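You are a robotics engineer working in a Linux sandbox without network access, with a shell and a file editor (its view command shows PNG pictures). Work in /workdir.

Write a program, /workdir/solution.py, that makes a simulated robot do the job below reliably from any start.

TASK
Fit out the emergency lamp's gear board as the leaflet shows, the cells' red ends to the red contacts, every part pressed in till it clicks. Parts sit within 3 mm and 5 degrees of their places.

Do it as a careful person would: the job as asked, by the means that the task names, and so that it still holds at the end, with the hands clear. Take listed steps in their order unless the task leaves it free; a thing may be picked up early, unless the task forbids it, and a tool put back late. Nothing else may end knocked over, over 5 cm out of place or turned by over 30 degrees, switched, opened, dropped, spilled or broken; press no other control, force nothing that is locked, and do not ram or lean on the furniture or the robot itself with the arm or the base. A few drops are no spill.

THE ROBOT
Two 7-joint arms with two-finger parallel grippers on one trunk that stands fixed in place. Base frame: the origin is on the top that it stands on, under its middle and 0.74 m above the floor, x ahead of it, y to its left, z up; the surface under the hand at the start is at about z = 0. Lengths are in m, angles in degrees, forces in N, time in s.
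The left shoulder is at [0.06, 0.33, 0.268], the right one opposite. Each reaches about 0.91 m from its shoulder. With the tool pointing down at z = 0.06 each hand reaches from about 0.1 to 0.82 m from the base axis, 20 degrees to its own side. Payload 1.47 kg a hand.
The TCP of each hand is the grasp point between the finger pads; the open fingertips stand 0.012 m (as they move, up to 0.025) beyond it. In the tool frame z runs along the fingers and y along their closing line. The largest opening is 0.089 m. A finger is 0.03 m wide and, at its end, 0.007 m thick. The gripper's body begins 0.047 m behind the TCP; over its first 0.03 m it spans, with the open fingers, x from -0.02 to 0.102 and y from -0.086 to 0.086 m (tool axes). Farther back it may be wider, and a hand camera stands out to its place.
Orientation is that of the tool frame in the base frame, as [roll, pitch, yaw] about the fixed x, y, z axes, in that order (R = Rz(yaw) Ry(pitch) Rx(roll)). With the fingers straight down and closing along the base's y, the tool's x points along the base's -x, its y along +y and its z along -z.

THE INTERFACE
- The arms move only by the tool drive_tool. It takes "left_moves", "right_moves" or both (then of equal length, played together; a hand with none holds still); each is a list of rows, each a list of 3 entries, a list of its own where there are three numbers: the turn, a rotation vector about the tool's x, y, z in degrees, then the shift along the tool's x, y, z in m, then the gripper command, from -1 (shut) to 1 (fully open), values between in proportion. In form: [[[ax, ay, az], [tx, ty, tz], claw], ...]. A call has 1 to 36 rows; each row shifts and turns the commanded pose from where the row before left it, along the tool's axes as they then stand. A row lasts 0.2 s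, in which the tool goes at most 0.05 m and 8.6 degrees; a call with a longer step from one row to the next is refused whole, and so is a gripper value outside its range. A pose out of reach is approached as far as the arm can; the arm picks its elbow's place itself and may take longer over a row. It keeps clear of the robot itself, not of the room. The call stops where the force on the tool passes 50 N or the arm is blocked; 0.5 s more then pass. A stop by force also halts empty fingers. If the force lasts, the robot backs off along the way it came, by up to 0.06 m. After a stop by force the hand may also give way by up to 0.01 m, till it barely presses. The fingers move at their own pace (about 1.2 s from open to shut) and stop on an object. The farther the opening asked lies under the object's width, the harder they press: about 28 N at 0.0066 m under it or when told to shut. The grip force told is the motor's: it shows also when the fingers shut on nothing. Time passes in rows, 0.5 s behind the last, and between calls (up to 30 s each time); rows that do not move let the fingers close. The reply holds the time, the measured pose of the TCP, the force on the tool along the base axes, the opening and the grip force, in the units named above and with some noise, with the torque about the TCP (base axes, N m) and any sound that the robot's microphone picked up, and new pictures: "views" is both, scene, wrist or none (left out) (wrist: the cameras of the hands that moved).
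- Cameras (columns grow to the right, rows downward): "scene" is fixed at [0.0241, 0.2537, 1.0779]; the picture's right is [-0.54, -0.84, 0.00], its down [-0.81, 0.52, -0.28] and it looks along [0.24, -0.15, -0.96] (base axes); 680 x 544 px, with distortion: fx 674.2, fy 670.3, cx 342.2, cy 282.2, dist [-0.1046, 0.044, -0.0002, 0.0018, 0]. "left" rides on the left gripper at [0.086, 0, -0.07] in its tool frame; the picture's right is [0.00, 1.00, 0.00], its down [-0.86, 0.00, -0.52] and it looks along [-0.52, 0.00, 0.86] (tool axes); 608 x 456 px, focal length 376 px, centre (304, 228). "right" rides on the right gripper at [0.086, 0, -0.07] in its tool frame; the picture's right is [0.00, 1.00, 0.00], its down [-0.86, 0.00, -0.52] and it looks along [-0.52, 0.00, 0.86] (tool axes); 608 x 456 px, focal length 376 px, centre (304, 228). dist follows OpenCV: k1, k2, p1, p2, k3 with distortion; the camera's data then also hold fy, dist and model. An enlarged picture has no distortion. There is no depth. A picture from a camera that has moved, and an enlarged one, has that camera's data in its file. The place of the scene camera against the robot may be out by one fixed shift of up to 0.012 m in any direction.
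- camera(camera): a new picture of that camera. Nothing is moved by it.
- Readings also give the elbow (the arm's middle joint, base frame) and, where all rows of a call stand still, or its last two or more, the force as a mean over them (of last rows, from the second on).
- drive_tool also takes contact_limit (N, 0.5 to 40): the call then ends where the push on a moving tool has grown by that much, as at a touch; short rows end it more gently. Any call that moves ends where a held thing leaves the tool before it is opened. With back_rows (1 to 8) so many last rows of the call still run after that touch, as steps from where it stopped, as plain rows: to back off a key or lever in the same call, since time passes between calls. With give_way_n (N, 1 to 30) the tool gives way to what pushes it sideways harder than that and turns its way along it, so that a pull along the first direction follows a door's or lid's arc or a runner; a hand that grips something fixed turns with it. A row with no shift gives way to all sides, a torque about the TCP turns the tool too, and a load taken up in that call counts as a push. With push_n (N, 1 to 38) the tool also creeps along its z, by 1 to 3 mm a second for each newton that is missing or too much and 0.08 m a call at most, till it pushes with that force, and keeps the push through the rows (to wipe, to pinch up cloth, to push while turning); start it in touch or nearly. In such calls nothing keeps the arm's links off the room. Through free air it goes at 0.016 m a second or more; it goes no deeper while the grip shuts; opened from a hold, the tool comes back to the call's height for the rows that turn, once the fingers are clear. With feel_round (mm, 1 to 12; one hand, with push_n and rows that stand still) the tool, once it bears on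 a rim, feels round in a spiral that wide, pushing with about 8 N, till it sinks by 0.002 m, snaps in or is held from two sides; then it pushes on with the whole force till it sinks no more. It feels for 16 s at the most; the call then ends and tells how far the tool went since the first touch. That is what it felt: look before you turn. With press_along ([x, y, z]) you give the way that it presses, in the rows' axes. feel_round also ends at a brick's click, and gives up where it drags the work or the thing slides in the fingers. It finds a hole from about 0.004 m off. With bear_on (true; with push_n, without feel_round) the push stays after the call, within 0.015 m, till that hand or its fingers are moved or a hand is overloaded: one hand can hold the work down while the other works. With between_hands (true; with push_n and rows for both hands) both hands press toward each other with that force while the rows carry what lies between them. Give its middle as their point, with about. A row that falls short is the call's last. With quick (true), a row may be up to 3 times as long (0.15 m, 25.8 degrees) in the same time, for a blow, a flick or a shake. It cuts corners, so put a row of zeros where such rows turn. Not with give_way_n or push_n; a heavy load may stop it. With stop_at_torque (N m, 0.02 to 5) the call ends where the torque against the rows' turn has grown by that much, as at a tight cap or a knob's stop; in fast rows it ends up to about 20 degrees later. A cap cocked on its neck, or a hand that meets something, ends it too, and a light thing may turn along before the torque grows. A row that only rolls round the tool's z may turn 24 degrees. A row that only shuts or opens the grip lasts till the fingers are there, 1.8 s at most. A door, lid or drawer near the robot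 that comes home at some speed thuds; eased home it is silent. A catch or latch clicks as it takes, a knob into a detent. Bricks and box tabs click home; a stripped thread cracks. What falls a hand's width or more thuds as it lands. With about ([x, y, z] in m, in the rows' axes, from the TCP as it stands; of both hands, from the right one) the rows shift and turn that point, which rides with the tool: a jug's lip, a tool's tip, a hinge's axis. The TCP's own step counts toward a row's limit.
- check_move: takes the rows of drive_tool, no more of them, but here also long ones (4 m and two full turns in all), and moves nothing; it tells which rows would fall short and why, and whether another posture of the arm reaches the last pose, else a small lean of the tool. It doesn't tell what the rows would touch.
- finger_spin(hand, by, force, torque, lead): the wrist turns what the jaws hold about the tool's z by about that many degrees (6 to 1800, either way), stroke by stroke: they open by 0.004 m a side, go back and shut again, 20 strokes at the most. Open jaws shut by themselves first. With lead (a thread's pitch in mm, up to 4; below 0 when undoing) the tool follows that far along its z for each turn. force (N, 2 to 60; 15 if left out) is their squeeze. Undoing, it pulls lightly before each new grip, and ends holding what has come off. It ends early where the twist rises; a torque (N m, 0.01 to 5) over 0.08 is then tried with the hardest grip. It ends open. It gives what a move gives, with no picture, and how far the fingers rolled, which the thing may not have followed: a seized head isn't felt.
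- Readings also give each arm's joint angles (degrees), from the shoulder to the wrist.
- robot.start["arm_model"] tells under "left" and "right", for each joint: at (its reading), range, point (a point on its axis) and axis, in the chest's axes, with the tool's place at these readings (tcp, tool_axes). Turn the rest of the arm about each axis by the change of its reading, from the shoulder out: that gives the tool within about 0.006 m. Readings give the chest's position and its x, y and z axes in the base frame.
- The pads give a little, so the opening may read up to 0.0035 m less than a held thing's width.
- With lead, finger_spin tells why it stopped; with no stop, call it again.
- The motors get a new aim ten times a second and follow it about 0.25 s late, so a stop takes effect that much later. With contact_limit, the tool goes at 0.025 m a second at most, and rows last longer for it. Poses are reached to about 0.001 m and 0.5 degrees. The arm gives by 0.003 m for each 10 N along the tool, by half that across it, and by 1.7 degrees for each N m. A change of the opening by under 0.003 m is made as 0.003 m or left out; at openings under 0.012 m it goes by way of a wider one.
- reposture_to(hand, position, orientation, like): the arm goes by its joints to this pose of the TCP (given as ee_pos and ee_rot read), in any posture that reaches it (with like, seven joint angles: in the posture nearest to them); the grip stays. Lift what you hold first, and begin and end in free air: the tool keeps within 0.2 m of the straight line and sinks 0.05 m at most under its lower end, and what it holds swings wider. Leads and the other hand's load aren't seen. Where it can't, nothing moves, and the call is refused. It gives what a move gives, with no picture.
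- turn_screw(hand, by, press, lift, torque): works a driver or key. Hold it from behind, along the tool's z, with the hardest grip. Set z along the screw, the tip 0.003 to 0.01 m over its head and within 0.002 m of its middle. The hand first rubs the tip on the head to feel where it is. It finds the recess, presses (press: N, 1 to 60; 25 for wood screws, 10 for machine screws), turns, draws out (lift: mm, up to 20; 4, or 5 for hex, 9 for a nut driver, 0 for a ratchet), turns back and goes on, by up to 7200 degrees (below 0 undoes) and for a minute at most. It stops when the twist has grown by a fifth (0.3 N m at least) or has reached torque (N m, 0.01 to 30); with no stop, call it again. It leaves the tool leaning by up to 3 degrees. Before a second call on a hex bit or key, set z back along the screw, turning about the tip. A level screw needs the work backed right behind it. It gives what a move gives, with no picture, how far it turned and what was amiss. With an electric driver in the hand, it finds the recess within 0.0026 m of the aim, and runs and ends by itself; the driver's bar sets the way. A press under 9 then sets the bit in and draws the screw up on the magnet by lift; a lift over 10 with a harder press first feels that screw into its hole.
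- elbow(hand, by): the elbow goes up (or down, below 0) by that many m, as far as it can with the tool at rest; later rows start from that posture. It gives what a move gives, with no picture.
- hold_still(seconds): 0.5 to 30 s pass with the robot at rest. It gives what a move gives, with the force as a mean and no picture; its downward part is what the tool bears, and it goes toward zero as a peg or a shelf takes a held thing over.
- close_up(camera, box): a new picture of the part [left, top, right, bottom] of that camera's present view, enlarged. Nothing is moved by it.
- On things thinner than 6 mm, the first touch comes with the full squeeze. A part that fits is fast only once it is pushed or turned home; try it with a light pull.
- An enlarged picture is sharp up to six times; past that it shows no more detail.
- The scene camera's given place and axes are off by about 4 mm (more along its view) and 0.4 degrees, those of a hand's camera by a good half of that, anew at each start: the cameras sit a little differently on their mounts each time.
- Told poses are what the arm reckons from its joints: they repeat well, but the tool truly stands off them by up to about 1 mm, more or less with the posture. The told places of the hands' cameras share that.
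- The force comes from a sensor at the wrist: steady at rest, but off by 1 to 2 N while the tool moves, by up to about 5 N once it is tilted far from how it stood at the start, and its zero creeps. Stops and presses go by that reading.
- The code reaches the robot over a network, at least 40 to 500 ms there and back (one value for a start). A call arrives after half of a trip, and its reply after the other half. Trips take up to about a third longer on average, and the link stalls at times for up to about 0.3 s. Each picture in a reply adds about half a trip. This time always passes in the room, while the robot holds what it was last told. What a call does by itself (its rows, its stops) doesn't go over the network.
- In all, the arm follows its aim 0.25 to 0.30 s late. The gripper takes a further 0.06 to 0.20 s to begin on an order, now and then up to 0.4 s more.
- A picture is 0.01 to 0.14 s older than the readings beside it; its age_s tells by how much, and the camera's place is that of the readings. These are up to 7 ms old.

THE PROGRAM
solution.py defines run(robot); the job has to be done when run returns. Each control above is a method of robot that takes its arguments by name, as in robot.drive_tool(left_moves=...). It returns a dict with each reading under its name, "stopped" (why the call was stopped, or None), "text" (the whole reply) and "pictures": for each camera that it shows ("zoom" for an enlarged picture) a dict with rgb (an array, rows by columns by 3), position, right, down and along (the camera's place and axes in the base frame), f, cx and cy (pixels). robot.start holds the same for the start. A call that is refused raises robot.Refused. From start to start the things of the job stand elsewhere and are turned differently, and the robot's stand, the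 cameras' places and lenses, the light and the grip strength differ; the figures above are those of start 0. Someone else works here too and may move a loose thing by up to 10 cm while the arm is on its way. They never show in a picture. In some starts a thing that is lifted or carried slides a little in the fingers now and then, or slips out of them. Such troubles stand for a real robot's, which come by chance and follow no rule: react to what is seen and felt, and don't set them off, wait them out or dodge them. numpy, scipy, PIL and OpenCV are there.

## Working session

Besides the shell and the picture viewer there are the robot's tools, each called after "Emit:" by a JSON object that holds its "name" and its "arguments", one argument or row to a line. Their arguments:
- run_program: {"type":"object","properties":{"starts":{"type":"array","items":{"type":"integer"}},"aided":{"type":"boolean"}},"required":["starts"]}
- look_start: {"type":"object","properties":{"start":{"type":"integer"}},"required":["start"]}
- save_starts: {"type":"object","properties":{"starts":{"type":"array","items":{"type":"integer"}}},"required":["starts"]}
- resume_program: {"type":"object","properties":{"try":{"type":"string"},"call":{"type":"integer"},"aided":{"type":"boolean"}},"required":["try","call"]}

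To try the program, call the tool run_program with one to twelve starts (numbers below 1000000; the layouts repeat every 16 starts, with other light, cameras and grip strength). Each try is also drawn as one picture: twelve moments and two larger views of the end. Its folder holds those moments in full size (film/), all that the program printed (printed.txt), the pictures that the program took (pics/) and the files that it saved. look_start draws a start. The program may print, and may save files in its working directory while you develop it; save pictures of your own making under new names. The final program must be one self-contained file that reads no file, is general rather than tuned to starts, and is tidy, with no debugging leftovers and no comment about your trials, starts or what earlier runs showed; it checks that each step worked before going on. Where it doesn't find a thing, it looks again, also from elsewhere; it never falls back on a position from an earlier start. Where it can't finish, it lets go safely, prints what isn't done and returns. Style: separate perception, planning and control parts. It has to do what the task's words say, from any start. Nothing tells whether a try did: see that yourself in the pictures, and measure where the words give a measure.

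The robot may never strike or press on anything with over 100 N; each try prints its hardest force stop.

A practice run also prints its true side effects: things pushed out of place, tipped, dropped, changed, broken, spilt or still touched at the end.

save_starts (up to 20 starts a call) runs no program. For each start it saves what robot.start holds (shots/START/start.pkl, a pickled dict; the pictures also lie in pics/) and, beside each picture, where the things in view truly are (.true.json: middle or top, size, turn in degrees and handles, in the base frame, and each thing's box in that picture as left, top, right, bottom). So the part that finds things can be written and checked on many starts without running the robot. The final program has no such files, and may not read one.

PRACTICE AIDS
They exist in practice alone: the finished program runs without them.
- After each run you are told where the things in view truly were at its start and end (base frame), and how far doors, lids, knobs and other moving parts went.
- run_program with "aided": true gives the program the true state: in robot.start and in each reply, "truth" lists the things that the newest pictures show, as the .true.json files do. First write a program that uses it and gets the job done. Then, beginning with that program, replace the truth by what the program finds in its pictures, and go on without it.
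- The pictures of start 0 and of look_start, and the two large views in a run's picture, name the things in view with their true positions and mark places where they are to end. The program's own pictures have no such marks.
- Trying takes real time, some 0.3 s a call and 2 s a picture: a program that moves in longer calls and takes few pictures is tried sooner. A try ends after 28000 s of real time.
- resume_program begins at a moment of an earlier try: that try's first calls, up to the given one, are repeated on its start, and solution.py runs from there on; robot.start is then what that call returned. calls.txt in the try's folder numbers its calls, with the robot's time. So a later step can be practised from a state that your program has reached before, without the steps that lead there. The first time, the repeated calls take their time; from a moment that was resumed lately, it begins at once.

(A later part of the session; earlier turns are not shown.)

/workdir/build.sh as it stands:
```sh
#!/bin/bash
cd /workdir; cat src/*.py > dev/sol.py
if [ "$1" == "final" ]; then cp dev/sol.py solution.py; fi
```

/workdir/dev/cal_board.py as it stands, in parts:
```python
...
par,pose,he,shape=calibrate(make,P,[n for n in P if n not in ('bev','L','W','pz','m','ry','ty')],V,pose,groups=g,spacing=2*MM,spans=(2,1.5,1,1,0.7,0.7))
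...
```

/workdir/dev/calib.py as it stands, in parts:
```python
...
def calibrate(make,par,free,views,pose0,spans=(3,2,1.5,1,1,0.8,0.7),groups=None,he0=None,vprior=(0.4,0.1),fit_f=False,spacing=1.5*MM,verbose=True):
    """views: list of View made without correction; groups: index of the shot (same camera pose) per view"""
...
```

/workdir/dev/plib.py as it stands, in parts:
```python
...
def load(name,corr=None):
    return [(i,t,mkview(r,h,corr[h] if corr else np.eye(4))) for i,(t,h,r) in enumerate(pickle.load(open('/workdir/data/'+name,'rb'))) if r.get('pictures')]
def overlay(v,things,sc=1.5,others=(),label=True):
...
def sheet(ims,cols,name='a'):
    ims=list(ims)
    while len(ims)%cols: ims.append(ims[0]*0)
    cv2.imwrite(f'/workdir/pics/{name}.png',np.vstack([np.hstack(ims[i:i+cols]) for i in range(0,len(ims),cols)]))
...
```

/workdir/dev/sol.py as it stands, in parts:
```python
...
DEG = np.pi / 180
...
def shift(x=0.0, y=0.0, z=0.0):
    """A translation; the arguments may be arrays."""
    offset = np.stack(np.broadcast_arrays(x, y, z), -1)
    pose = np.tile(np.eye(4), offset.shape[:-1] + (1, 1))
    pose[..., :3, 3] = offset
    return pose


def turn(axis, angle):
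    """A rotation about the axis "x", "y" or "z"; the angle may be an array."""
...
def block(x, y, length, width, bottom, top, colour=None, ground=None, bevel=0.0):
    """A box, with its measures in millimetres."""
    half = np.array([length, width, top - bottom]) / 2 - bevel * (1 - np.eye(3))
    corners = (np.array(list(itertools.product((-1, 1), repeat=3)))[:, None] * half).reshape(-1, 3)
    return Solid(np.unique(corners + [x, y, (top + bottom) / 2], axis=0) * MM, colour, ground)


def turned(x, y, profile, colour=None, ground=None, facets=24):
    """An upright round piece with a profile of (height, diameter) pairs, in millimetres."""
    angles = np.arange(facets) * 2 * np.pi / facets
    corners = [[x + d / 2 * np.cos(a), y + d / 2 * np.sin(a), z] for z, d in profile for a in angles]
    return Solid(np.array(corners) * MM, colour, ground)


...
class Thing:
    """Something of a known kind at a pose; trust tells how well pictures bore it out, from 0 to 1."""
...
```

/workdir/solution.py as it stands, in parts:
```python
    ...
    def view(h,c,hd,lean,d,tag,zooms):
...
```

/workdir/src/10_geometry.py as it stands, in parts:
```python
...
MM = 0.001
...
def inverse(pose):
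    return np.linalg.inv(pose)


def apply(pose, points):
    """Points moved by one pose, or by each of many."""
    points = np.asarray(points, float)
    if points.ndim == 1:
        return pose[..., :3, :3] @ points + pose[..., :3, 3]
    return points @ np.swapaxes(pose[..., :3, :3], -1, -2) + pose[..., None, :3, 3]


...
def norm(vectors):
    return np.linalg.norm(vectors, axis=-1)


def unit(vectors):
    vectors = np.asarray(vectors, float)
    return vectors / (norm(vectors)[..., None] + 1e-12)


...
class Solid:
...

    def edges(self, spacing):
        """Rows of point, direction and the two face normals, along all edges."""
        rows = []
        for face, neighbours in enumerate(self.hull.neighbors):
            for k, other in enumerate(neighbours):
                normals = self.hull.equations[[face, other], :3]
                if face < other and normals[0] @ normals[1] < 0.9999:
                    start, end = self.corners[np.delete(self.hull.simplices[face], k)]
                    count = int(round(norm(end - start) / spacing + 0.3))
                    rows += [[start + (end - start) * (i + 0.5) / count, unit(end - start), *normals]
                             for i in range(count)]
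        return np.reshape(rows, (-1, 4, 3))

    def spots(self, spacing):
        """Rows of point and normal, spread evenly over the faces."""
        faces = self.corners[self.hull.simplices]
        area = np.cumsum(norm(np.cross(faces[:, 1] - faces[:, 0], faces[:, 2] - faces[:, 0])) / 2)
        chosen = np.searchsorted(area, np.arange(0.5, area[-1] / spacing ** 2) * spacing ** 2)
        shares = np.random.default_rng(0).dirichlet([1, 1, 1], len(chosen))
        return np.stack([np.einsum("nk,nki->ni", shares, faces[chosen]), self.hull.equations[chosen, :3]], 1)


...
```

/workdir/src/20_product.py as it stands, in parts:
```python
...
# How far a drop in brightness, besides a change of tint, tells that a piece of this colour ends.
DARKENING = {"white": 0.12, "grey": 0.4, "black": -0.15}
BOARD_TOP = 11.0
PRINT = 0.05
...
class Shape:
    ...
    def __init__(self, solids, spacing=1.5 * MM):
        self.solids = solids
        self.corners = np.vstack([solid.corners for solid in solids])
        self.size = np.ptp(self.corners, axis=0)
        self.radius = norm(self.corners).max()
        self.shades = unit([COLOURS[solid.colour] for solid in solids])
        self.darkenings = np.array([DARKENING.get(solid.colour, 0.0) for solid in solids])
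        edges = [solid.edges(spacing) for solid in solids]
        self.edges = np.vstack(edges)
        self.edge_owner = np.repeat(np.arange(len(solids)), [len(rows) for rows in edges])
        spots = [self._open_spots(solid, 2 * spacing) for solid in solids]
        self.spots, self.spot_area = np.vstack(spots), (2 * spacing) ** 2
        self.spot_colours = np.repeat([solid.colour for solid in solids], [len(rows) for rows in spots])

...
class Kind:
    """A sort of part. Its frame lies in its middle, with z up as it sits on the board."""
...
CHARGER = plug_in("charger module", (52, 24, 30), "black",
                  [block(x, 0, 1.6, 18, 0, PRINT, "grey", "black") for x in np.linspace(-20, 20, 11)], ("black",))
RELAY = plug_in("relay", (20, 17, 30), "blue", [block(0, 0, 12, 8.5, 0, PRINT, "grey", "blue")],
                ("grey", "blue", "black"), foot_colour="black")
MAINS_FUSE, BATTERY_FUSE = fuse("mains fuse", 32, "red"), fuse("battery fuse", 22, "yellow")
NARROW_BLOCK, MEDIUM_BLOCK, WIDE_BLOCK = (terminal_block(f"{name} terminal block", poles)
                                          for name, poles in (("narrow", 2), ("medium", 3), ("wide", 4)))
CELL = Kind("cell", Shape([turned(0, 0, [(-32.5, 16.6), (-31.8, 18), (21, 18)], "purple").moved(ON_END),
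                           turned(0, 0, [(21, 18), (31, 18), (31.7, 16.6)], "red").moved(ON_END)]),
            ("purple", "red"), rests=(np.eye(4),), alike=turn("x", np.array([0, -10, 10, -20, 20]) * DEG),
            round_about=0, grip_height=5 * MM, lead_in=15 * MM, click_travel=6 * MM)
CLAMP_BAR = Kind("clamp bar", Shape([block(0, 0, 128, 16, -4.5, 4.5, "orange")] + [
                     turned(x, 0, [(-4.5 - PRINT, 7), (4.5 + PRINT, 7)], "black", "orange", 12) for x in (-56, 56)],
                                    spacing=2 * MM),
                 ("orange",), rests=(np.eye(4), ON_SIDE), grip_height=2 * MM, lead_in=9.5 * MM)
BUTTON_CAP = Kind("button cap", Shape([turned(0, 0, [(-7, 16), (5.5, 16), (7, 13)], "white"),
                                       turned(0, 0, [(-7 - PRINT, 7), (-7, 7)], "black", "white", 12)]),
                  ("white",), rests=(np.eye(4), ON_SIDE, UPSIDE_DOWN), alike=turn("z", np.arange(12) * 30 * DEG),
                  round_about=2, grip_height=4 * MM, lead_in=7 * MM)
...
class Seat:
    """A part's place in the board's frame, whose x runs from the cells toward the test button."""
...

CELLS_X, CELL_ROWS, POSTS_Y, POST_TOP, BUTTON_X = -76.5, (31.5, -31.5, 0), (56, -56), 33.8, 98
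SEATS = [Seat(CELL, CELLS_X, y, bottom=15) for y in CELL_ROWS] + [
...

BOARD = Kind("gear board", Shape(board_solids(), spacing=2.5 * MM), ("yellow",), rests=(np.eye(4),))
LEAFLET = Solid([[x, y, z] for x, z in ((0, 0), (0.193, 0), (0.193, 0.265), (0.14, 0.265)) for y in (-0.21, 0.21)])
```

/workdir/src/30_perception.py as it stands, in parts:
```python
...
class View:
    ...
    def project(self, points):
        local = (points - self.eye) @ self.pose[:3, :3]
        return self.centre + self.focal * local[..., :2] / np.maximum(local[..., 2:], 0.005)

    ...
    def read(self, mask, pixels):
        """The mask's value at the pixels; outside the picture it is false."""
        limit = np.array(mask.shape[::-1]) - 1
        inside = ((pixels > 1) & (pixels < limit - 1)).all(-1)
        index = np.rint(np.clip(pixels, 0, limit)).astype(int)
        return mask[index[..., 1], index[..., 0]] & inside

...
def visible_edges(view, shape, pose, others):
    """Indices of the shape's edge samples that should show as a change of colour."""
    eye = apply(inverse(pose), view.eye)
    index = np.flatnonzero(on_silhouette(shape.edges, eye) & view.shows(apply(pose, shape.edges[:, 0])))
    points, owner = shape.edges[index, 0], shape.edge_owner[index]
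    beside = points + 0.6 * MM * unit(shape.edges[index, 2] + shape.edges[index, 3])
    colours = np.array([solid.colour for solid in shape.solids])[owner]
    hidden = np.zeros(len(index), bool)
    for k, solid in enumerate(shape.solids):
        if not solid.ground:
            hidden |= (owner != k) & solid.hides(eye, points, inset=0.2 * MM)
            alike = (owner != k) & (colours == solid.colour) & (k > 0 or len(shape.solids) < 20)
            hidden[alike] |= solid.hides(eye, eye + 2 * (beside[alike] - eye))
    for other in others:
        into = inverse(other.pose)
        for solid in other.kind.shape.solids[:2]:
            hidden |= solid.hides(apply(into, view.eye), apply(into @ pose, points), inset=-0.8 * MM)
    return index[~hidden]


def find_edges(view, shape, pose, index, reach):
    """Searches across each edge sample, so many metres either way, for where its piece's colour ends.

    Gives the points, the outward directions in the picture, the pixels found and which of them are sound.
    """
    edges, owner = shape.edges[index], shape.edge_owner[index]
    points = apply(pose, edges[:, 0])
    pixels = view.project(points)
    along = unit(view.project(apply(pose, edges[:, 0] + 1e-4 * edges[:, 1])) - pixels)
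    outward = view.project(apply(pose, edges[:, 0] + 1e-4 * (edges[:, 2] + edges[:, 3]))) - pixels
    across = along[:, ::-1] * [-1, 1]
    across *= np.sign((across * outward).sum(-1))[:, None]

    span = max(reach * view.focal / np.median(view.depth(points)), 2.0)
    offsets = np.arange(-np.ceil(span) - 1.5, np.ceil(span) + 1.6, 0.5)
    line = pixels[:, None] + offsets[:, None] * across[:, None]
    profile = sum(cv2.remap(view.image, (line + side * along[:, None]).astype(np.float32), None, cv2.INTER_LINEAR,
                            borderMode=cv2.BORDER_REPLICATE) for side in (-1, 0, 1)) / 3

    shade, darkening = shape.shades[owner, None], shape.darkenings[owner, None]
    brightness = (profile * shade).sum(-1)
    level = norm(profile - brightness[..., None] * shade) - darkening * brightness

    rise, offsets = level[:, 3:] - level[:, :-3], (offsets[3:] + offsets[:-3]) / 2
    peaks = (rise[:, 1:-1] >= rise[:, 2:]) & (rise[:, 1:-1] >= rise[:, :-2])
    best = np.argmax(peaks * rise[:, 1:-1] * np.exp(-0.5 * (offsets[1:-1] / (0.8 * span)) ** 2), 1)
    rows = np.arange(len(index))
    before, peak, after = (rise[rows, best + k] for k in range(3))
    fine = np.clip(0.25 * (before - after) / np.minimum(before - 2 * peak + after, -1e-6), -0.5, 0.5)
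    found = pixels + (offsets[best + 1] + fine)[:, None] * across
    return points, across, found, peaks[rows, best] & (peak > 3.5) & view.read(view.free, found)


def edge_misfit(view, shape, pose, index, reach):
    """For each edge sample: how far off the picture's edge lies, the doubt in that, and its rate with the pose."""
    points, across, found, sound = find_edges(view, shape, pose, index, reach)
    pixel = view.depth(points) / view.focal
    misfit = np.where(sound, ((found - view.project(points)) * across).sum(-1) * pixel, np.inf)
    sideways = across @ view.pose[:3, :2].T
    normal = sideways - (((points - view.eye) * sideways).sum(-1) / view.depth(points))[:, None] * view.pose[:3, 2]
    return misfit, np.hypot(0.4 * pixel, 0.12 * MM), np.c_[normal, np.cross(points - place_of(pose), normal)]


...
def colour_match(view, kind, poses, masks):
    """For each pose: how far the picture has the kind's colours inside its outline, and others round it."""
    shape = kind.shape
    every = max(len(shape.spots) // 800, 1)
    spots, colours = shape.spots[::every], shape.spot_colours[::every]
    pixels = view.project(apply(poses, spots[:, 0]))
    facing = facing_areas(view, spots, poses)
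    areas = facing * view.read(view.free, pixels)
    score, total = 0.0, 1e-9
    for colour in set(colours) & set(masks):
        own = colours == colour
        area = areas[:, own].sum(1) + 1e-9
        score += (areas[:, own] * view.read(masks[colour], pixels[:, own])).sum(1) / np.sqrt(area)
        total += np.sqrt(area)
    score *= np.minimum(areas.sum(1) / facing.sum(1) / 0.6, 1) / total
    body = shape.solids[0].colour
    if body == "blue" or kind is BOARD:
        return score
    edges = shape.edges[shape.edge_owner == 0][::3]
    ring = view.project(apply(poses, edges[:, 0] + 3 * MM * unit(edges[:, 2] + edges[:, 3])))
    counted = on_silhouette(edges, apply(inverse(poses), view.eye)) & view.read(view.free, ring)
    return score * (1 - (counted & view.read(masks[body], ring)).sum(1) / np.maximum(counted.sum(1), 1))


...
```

View /workdir/pics/a.png

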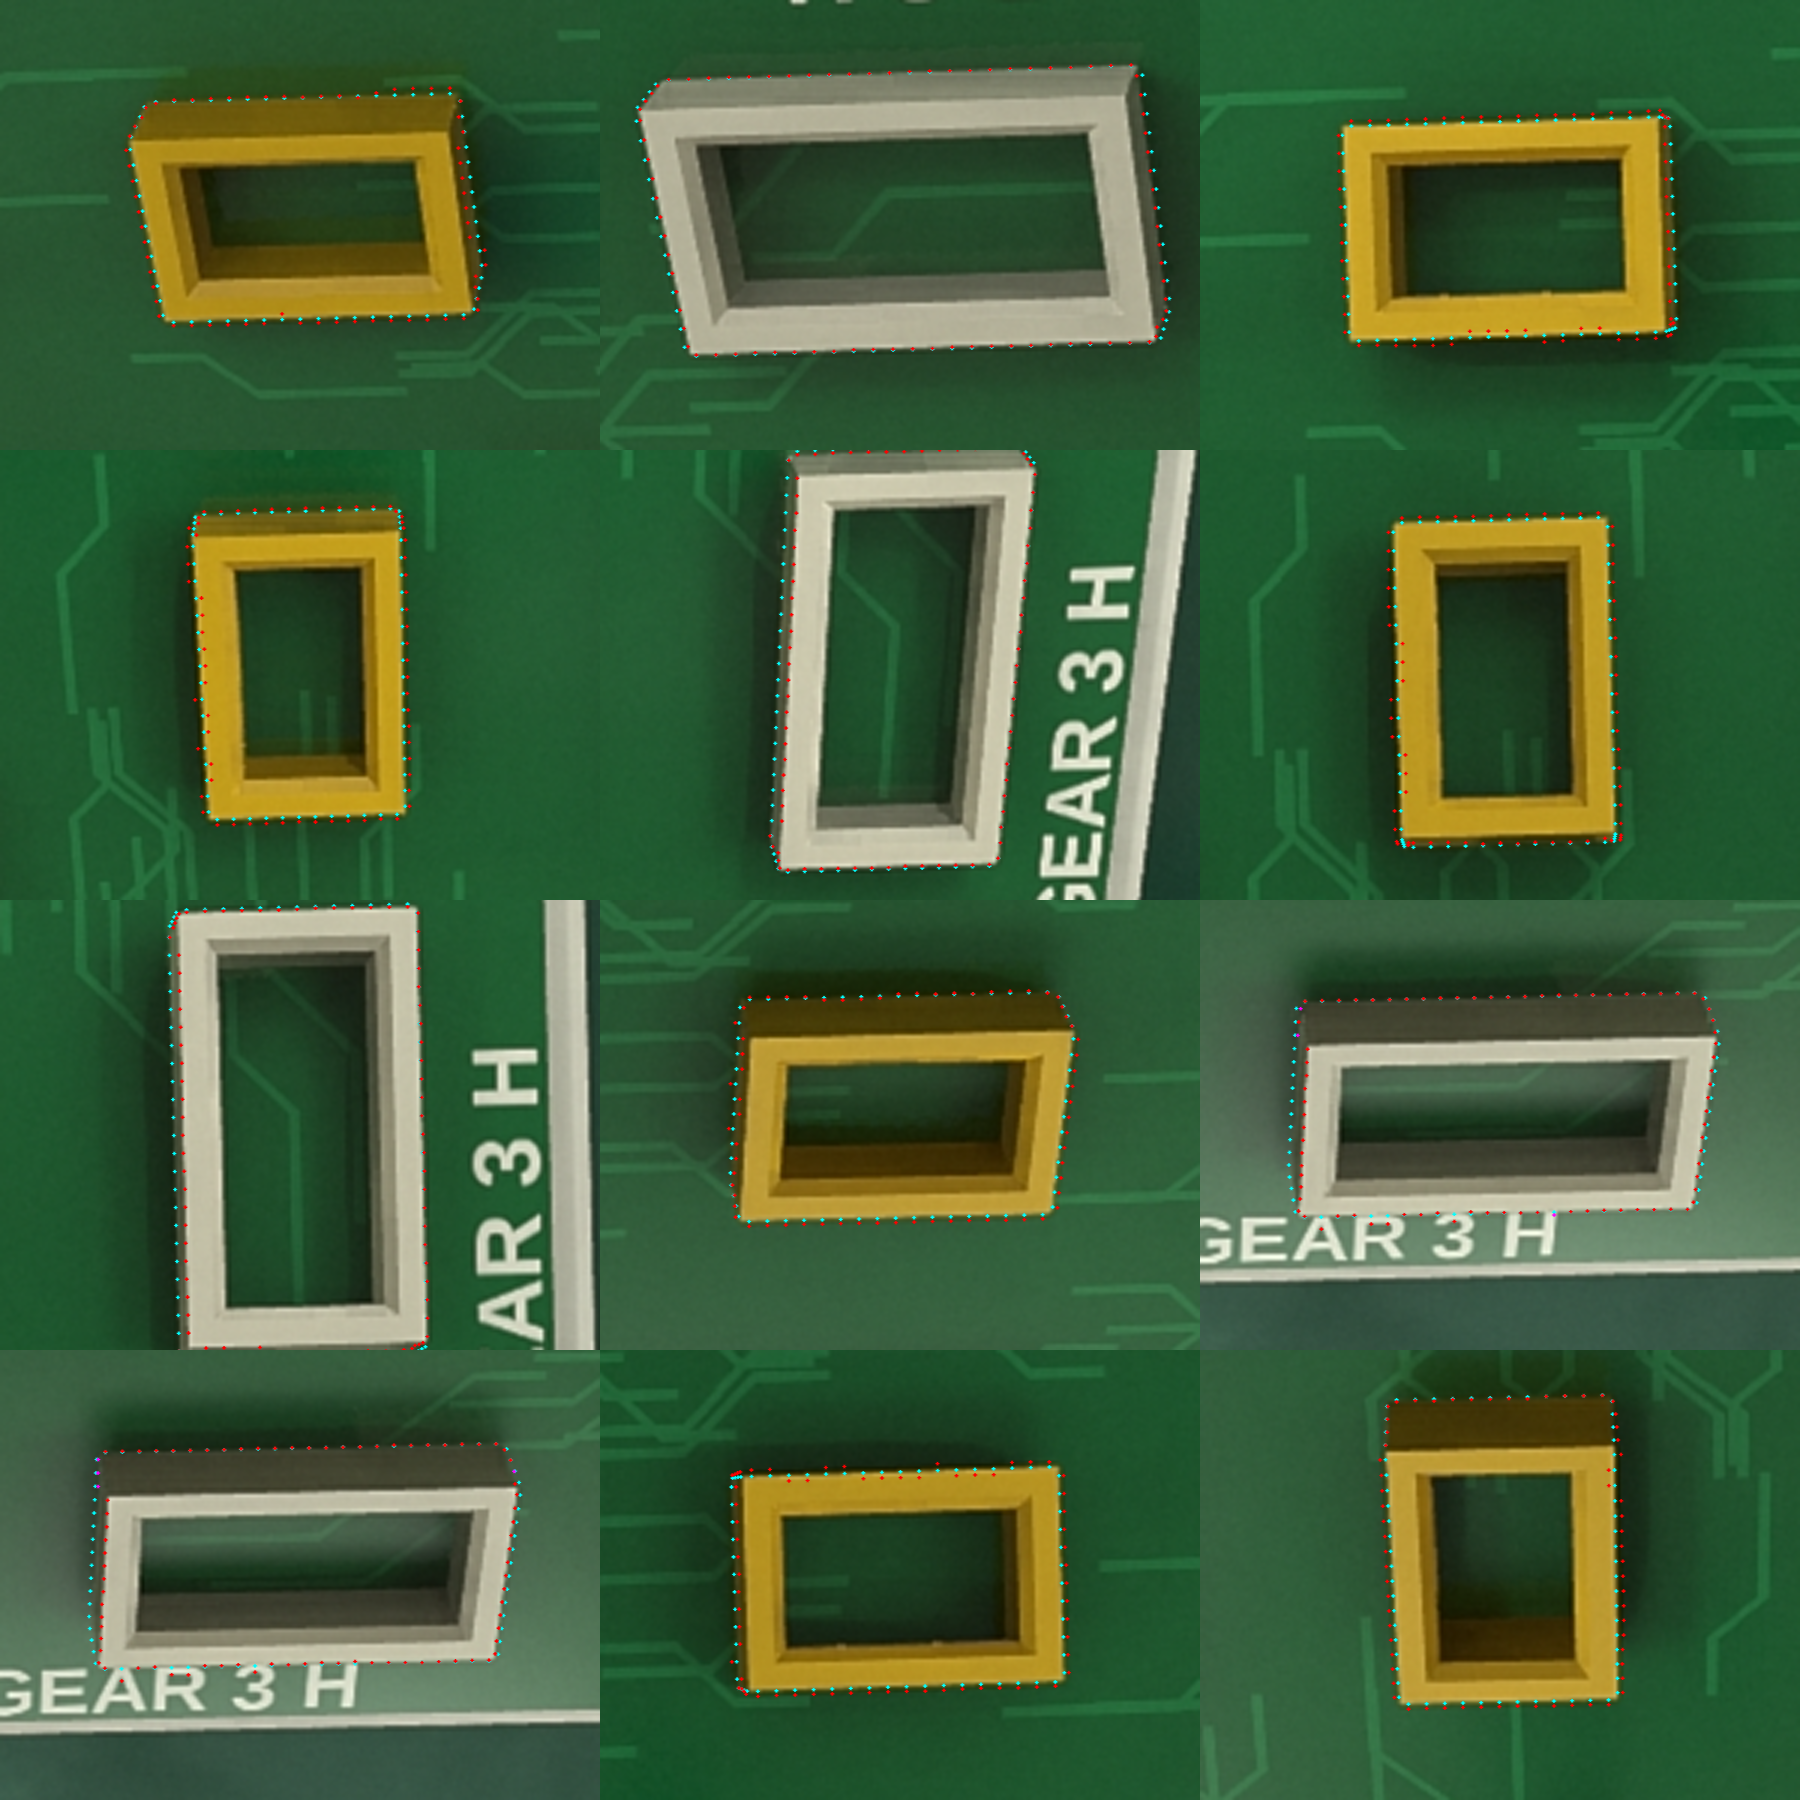

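```bash
cd /workdir; python - <<'E'
s=open('src/10_geometry.py').read()
old=s[s.index("    def edges(self, spacing):"):s.index("    def spots(self, spacing):")]
new='''    def edges(self, spacing):
        """Along all edges, rows of point, direction and the two faces' normals, each as long as its face is wide."""
        rows = []
        for face, neighbours in enumerate(self.hull.neighbors):
            for k, other in enumerate(neighbours):
                normals = self.hull.equations[[face, other], :3]
                if face < other and normals[0] @ normals[1] < 0.9999:
                    start, end = self.corners[np.delete(self.hull.simplices[face], k)]
                    on_face = np.abs(normals @ (self.corners - start).T) < 1e-7
                    widths = (on_face * norm(np.cross(self.corners - start, unit(end - start)))).max(1)
                    count = int(round(norm(end - start) / spacing + 0.3))
                    rows += [[start + (end - start) * (i + 0.5) / count, unit(end - start), *normals * widths[:, None]]
                             for i in range(count)]
        return np.reshape(rows, (-1, 4, 3))

'''
s=s.replace(old,new)
open('src/10_geometry.py','w').write(s)
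s=open('src/20_product.py').read()
s=s.replace('''        self.edges = np.vstack(edges)
''','''        self.edges = np.vstack(edges)
        self.edge_outward = unit(unit(self.edges[:, 2:]).sum(1))
''')
open('src/20_product.py','w').write(s)
s=open('src/30_perception.py').read()
s=s.replace("0.6 * MM * unit(shape.edges[index, 2] + shape.edges[index, 3])","0.6 * MM * shape.edge_outward[index]")
s=s.replace("1e-4 * (edges[:, 2] + edges[:, 3])","1e-4 * shape.edge_outward[index]")
old=s[s.index("    rise, offsets = level"):s.index("def edge_misfit")]
new='''    rise, offsets = (level[:, 3:] - level[:, :-3])[:, 1:-1], (offsets[3:] + offsets[:-3])[1:-1] / 2
    change = norm(profile[:, 3:] - profile[:, :-3])
    peaks = (change[:, 1:-1] >= change[:, 2:]) & (change[:, 1:-1] >= change[:, :-2])
    rise = peaks * (rise + 0.1 * change[:, 1:-1] * (rise > 0))
    rows, best = np.arange(len(index)), np.argmax(rise * np.exp(-0.5 * (offsets / (0.8 * span)) ** 2), 1)
    before, peak, after = (change[rows, best + k] for k in range(3))
    fine = np.clip(0.25 * (before - after) / np.minimum(before - 2 * peak + after, -1e-6), -0.5, 0.5)
    found = pixels + (offsets[best] + fine)[:, None] * across
    return points, across, found, (rise[rows, best] > 4) & view.read(view.free, found)


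'''
s=s.replace(old,new)
s=s.replace('''    return misfit, np.hypot(0.4 * pixel, 0.12 * MM), np.c_''','''    faces = shape.edges[index, 2:]
    sight = unit(apply(inverse(pose), view.eye) - shape.edges[index, 0])
    sliver = ((faces * sight[:, None]).sum(-1) * (norm(faces) > 2.5 * MM)).max(1).clip(min=0)
    doubt = np.hypot(0.4 * pixel, 0.12 * MM) + 0.6 * sliver * (sliver < 1 * MM + 2 * pixel)
    return misfit, doubt, np.c_''')
s=s.replace('''    edges = shape.edges[shape.edge_owner == 0][::3]
    ring = view.project(apply(poses, edges[:, 0] + 3 * MM * unit(edges[:, 2] + edges[:, 3])))
''','''    index = np.flatnonzero(shape.edge_owner == 0)[::3]
    edges = shape.edges[index]
    ring = view.project(apply(poses, edges[:, 0] + 3 * MM * shape.edge_outward[index]))
''')
open('src/30_perception.py','w').write(s)
E
./build.sh; python dev/cal_board.py 0.0 > /tmp/o1 &  python dev/cal_board.py 0.05 > /tmp/o2; wait; cat /tmp/o1 /tmp/o2
```

```text
{'name': 'gear board', 'centre': [0.341, 0.061, 0.022], 'size': [0.244, 0.136, 0.043], 'yaw': -89.0, 'tilt': 0, 'foot_top_z': [0.0, 0.043]}
med 0.07268123239478737 n 34198 he [ 1.389  -0.0009  2.7617] [ 0.1464 -0.1978  0.2442] df -5.3607656206610466e-11 dv rms [0.1494 0.122  0.142 ] [0.0354 0.0313 0.0231]
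pose [342.2253  61.9953   0.299 ] -88.63756535148559 0.1003766614716832
pb=0.82(0.21) pt=9.35(0.03) pl=236.14(0.04) pw=128.11(0.02) rim=17.15(0.02) cx=12.00(0.02) r1=66.08(0.03) r2=102.11(0.03) f1=-0.00(0.02) f2=50.06(0.03) t1=1.99(0.02) t2=51.08(0.02) t3=97.10(0.03) bx=97.16(0.04) bw=11.74(0.04) bh=16.60(0.11) sd=12.21(0.10) sh=21.47(0.18) X=-75.08(0.01) row=31.05(0.01) red=35.48(0.02) blk=35.40(0.02) ct=3.72(0.02) cw=12.07(0.02) ch=29.01(0.05) clip=20.02(0.01) cl=5.82(0.02) co=24.56(0.02) ci=19.05(0.04) cb=15.26(0.04) ctop=24.25(0.04) py=55.08(0.02) pd=11.26(0.02) ph=33.89(0.09) pin=6.33(0.09) pinh=42.86(0.11) y0=0.07(0.02) l0=3.03(0.03) w0=2.96(0.03) y1=0.07(0.02) l1=2.94(0.05) w1=2.97(0.04) y2=-1.70(0.05) l2=2.96(0.05) w2=-0.58(0.09) y3=-0.01(0.01) l3=3.03(0.03) w3=3.05(0.03) y4=-1.64(0.02) l4=2.94(0.06) w4=-0.28(0.03) y5=-0.09(0.02) l5=2.98(0.03) w5=2.87(0.04) y6=-0.11(0.02) l6=2.39(0.04) w6=2.82(0.04) y7=-0.09(0.03) l7=3.47(0.04) w7=2.82(0.05)
redbot 126 -0.04 0.08
redtop 542 -0.01 0.04
redvert 60 -0.09 0.055
whitebot 1684 0.01 0.08
whitetop 1828 -0.02 0.04
whitevert 392 -0.03 0.11
yellowbot 114 0.01 0.04
yellowtop 293 0.01 0.055
yellowvert 44 -0.02 0.05
{'name': 'gear board', 'centre': [0.341, 0.061, 0.022], 'size': [0.244, 0.136, 0.043], 'yaw': -89.0, 'tilt': 0, 'foot_top_z': [0.0, 0.043]}
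med 0.07294138928297951 n 34695 he [ 1.3938 -0.023   2.7443] [ 0.1428 -0.1986  0.2458] df -4.841368203188488e-11 dv rms [0.1474 0.1308 0.141 ] [0.0363 0.0309 0.0227]
pose [342.2266  61.9882   0.2853] -88.64029953534492 0.10250426465692014
pb=1.17(0.17) pt=9.33(0.03) pl=236.17(0.04) pw=128.12(0.02) rim=17.15(0.02) cx=12.00(0.02) r1=66.09(0.03) r2=102.12(0.03) f1=-0.01(0.02) f2=50.06(0.03) t1=1.99(0.02) t2=51.08(0.02) t3=97.11(0.03) bx=97.15(0.03) bw=11.74(0.04) bh=16.75(0.09) sd=6.24(0.06) sh=25.08(0.09) X=-75.09(0.01) row=31.05(0.01) red=35.48(0.02) blk=35.40(0.02) ct=3.73(0.02) cw=12.07(0.02) ch=29.01(0.04) clip=20.02(0.01) cl=5.82(0.02) co=24.57(0.02) ci=19.05(0.04) cb=15.26(0.04) ctop=24.24(0.04) py=55.09(0.02) pd=11.27(0.02) ph=33.89(0.09) pin=6.32(0.08) pinh=42.88(0.10) y0=0.08(0.02) l0=3.03(0.03) w0=2.96(0.03) y1=0.08(0.02) l1=2.95(0.05) w1=2.97(0.04) y2=0.08(0.03) l2=2.95(0.05) w2=2.97(0.05) y3=-0.00(0.01) l3=3.04(0.03) w3=3.05(0.03) y4=-1.64(0.02) l4=2.94(0.06) w4=-0.28(0.03) y5=-0.10(0.02) l5=2.99(0.03) w5=2.87(0.04) y6=-0.11(0.02) l6=2.39(0.04) w6=2.83(0.04) y7=-0.10(0.03) l7=3.47(0.04) w7=2.83(0.05)
redbot 126 -0.04 0.08
redtop 541 -0.0 0.04
redvert 60 -0.1 0.055
whitebot 1763 0.01 0.075
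whitetop 1890 -0.01 0.04
whitevert 382 -0.03 0.125
yellowbot 115 0.0 0.04
yellowtop 293 0.01 0.055
yellowvert 44 -0.03 0.05
```

```bash
cd /workdir; python - <<'E'
s=open('src/20_product.py').read()
old=s[s.index("CELLS_X, CELL_ROWS"):s.index('BOARD = Kind("gear board"')]
new='''CELLS_X, CELL_ROWS, POST_TOP, BUTTON_X = -75, (31, -31, 0), 33.8, 97
SEATS = [Seat(CELL, CELLS_X, y, bottom=15) for y in CELL_ROWS] + [
    Seat(CLAMP_BAR, CELLS_X, 0, bottom=POST_TOP, heading=np.pi / 2),
    Seat(CHARGER, 12, 43, socket="white"),
    Seat(RELAY, 66, 43, socket="white"),
    Seat(RELAY, 102, 43, socket="white"),
    Seat(MAINS_FUSE, 0, 0, socket="red"),
    Seat(BATTERY_FUSE, 50, 0, socket="yellow"),
    Seat(BUTTON_CAP, BUTTON_X, 0, bottom=17),
    Seat(MEDIUM_BLOCK, 2, -43, socket="white"),
    Seat(WIDE_BLOCK, 51, -43, socket="white"),
    Seat(NARROW_BLOCK, 97, -43, socket="white"),
]


def board_solids():
    """The bare board: plate, circuit board, sockets, cell clips, contacts, posts and button."""
    solids = [block(0, 0, 244, 136, 1.2, 9.4, "white", bevel=1),
              block(0, 0, 236, 128, 9.4, BOARD_TOP, "green", "white")]
    for seat in SEATS:
        if seat.socket:
            length, width = seat.kind.shape.size[:2] / MM + 3
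            solids.append(block(seat.x, seat.y, length, width, BOARD_TOP, 17.1, seat.socket))
    for y in CELL_ROWS:
        solids += [block(CELLS_X + side * 35.4, y, 3.7, 12, BOARD_TOP, 29, colour)
                   for side, colour in ((1, "red"), (-1, "black"))]
        for x in (CELLS_X - 20, CELLS_X + 20):
            solids.append(block(x, y, 5.9, 24.6, BOARD_TOP, 15.2, "black"))
            solids += [block(x, y + side * 10.9, 5.9, 2.8, 15.2, 24.2, "black") for side in (-1, 1)]
    for y in (-POSTS_Y, POSTS_Y):
        solids.append(turned(CELLS_X, y, [(BOARD_TOP, 11.2), (POST_TOP, 11.2)], "white", facets=16))
        solids.append(turned(CELLS_X, y, [(POST_TOP, 6.3), (41.7, 6.3), (42.9, 3.9)], "white", facets=12))
    solids.append(block(BUTTON_X, 0, 11.8, 11.8, BOARD_TOP, 16.8, "black"))
    solids.append(turned(BUTTON_X, 0, [(16.8, 6.2), (24, 6.2), (25, 4.2)], "white", facets=12))
    return solids


'''
s=s.replace(old,new).replace("BOARD_TOP = 11.0","BOARD_TOP, POSTS_Y = 11.0, 55.0").replace("for x in (-56, 56)]","for x in (-POSTS_Y, POSTS_Y)]")
s=s.replace('"white": 0.12','"white": 0.06')
open('src/20_product.py','w').write(s)
E
./build.sh
cat > dev/cal_parts.py <<'E'
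from calib import *
L=load('tray6.pkl')
V=[v for i,t,v in L if t=='board']
T={}
for i,t,v in L:
    for q in v.truth or []: T.setdefault(q['name'],q)
tb=T['gear board']; print(tb)
pose=shift(*tb['centre'][:2],0)@turn('z',tb['yaw']*DEG)
_,pose,he,_=calibrate(lambda p:BOARD.shape.solids,{},[],V,pose,spans=(5,4,3,2,1.5,1,1))
def body(g,size,col,foot=None):
    l,w,h=size
    return [block(0,0,l+g.dl,w+g.dl,g.fh-h/2,h/2+g.dh,col,bevel=0.45),block(0,0,l-g.fl,w-g.fw,-h/2,g.fh-h/2,foot or col)],h/2+g.dh
G=lambda p:type('P',(),p)
def fuse_(l,col):
    def make(p):
        g=G(p); S,t=body(g,(l,14,23),col)
        return S+[block(s*g.x,0,g.a,g.b,t,t+PRINT,'grey',col) for s in (-1,1)]+[block(0,0,2*g.x-g.a,g.c,t,t+PRINT,'grey',col)]
    return make,dict(x=l*0.33,a=3.4,b=4,c=1.2)
def term(n):
    def make(p):
        g=G(p); S,t=body(g,(8*n,16,22),'mint')
        for x in (np.arange(n)-(n-1)/2)*g.pitch:
            S.append(turned(x,0,[(t,g.d),(t+PRINT,g.d)],'grey','mint',facets=12))
            S+=[block(x,s*(8+g.dl/2),g.a,2*PRINT,g.z-g.b/2,g.z+g.b/2,'black','mint') for s in (-1,1)]
        return S
    return make,dict(pitch=7.5,d=5,a=4,b=4.6,z=2.5)
def chg(p):
    g=G(p); S,t=body(g,(52,24,30),'black')
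    return S+[block(x*g.pitch,0,g.a,g.b,t,t+PRINT,'grey','black') for x in range(-5,6)]
def rel(p):
    g=G(p); S,t=body(g,(20,17,30),'blue','black')
    return S+[block(0,0,g.a,g.b,t,t+PRINT,'grey','blue')]
M={'mains fuse':fuse_(32,'red'),'battery fuse':fuse_(22,'yellow'),'medium terminal block':term(3),'wide terminal block':term(4),'charger module':(chg,dict(pitch=4,a=1.8,b=18)),'plug-in relay':(rel,dict(a=11,b=9))}
ims=[]
for n,(make,p) in M.items():
    V=[v for i,t,v in L if t==n+':z']; t=T[n]; print(n,t['centre'],t['size'],t['yaw'])
    p.update(dl=0,dh=0,fh=6,fl=4,fw=4)
    pose=shift(*t['centre'])@turn('z',t['yaw']*DEG)
    base=[v.pose.copy() for v in V]
    _,pose,_,_=calibrate(make,p,[],V,pose,he0=he,spans=(3,2,1.5),verbose=False)
    for v,b in zip(V,base): v.pose=b
    par,pose,_,shape=calibrate(make,p,list(p),V,pose,he0=he,spans=(1.5,1,1,0.7,0.7),spacing=0.8*MM)
    ims+=[cv2.resize(overlay(v,[Thing(Kind('',shape,()),pose)],1,label=False)[28:428,104:504],(330,330),interpolation=cv2.INTER_AREA) for v in V]
sheet([ims[i*5+j] for j in range(5) for i in range(6)],6)
E
python dev/cal_parts.py
```

```text
{'name': 'gear board', 'centre': [0.327, 0.125, 0.022], 'size': [0.244, 0.136, 0.043], 'yaw': -100.0, 'tilt': 0, 'foot_top_z': [0.0, 0.043]}
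med 0.17219167986833178 n 6920 he [-1.3784 -0.2288 -0.1313] [-0.0379 -0.0741  0.0479] df 6.762075114114921e-12 dv rms [0.1513 0.171  0.0125] [0.0241 0.0369 0.0054]
pose [326.2618 123.6571   0.3492] -100.29030234528109 0.2282289581567788

mains fuse [0.277, -0.14, 0.016] [0.032, 0.014, 0.023] -61.0
med 0.053301123275940165 n 1284 he [-1.3784 -0.2289 -0.1315] [-0.038  -0.0741  0.0479] df -4.029062162757686e-12 dv rms [0.1324 0.0966 0.0969] [0.0181 0.0325 0.0362]
pose [ 277.1231 -140.7173   16.2288] -60.51977651007225 0.18924700289302274
x=11.05(0.03) a=3.18(0.06) b=4.21(0.07) c=1.21(0.04) dl=-0.12(0.04) dh=-0.40(0.07) fh=5.29(0.10) fl=3.91(0.10) fw=3.88(0.11)
battery fuse [0.249, -0.235, 0.016] [0.022, 0.014, 0.023] -66.0
med 0.04800254660923785 n 1013 he [-1.3784 -0.2288 -0.1313] [-0.038  -0.0741  0.0479] df -1.067567667373486e-12 dv rms [0.0829 0.0685 0.1756] [0.0187 0.0303 0.018 ]
pose [ 249.1824 -236.0948   16.3577] -66.14795374002159 0.08015429433416958
x=6.00(0.03) a=3.17(0.06) b=4.16(0.07) c=1.16(0.05) dl=-0.13(0.04) dh=-0.39(0.08) fh=5.27(0.10) fl=4.00(0.11) fw=3.98(0.09)
medium terminal block [0.306, -0.202, 0.015] [0.024, 0.016, 0.022] -68.0
med 0.04110395418982243 n 1414 he [-1.3785 -0.2289 -0.1314] [-0.038  -0.0741  0.0479] df -2.5263909477439673e-12 dv rms [0.1225 0.0708 0.2101] [0.0123 0.0258 0.0012]
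pose [ 306.2416 -202.4427   15.6384] -67.51395241727356 0.06211799874540454
pitch=7.52(0.02) d=5.34(0.04) a=3.99(0.05) b=5.01(0.09) z=1.64(0.09) dl=-0.01(0.04) dh=-0.47(0.08) fh=5.35(0.11) fl=3.90(0.11) fw=3.90(0.12)
wide terminal block [0.215, -0.172, 0.015] [0.032, 0.016, 0.022] -58.0
med 0.05214498282954157 n 1837 he [-1.3785 -0.2296 -0.132 ] [-0.0379 -0.0741  0.0479] df -1.3314314974384154e-11 dv rms [0.1132 0.1159 0.1735] [0.0331 0.0157 0.0561]
pose [ 214.5348 -172.4371   15.0127] -57.994722430099145 0.12523626737538904
pitch=7.54(0.02) d=5.49(0.03) a=4.03(0.04) b=5.02(0.07) z=1.65(0.08) dl=-0.17(0.04) dh=-0.22(0.08) fh=4.88(0.10) fl=4.37(0.11) fw=4.15(0.09)
charger module [0.387, -0.206, 0.019] [0.052, 0.024, 0.03] -63.0
med 0.029125977460258013 n 4308 he [-1.3784 -0.2286 -0.1311] [-0.038  -0.0741  0.0479] df 2.7010829209985054e-12 dv rms [0.1125 0.1992 0.2423] [0.0535 0.041  0.0328]
pose [ 387.3742 -207.0849   20.0548] -63.006269673253826 0.25879053908706373
pitch=4.00(0.00) a=1.81(0.01) b=18.19(0.04) dl=-0.31(0.05) dh=-0.43(0.07) fh=5.02(0.09) fl=3.96(0.12) fw=4.06(0.08)
plug-in relay [0.335, -0.104, 0.019] [0.02, 0.017, 0.03] -62.0
med 0.07533292293575125 n 916 he [-1.3785 -0.2288 -0.1313] [-0.0379 -0.0741  0.0479] df -7.233132597466951e-13 dv rms [0.0244 0.1391 0.1707] [0.0231 0.0293 0.0155]
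pose [ 335.3067 -104.5837   19.5602] -62.35514185128823 0.13511636527553336
a=11.25(0.07) b=8.26(0.05) dl=-0.15(0.04) dh=-0.52(0.09) fh=5.06(0.09) fl=4.06(0.11) fw=3.90(0.10)
```

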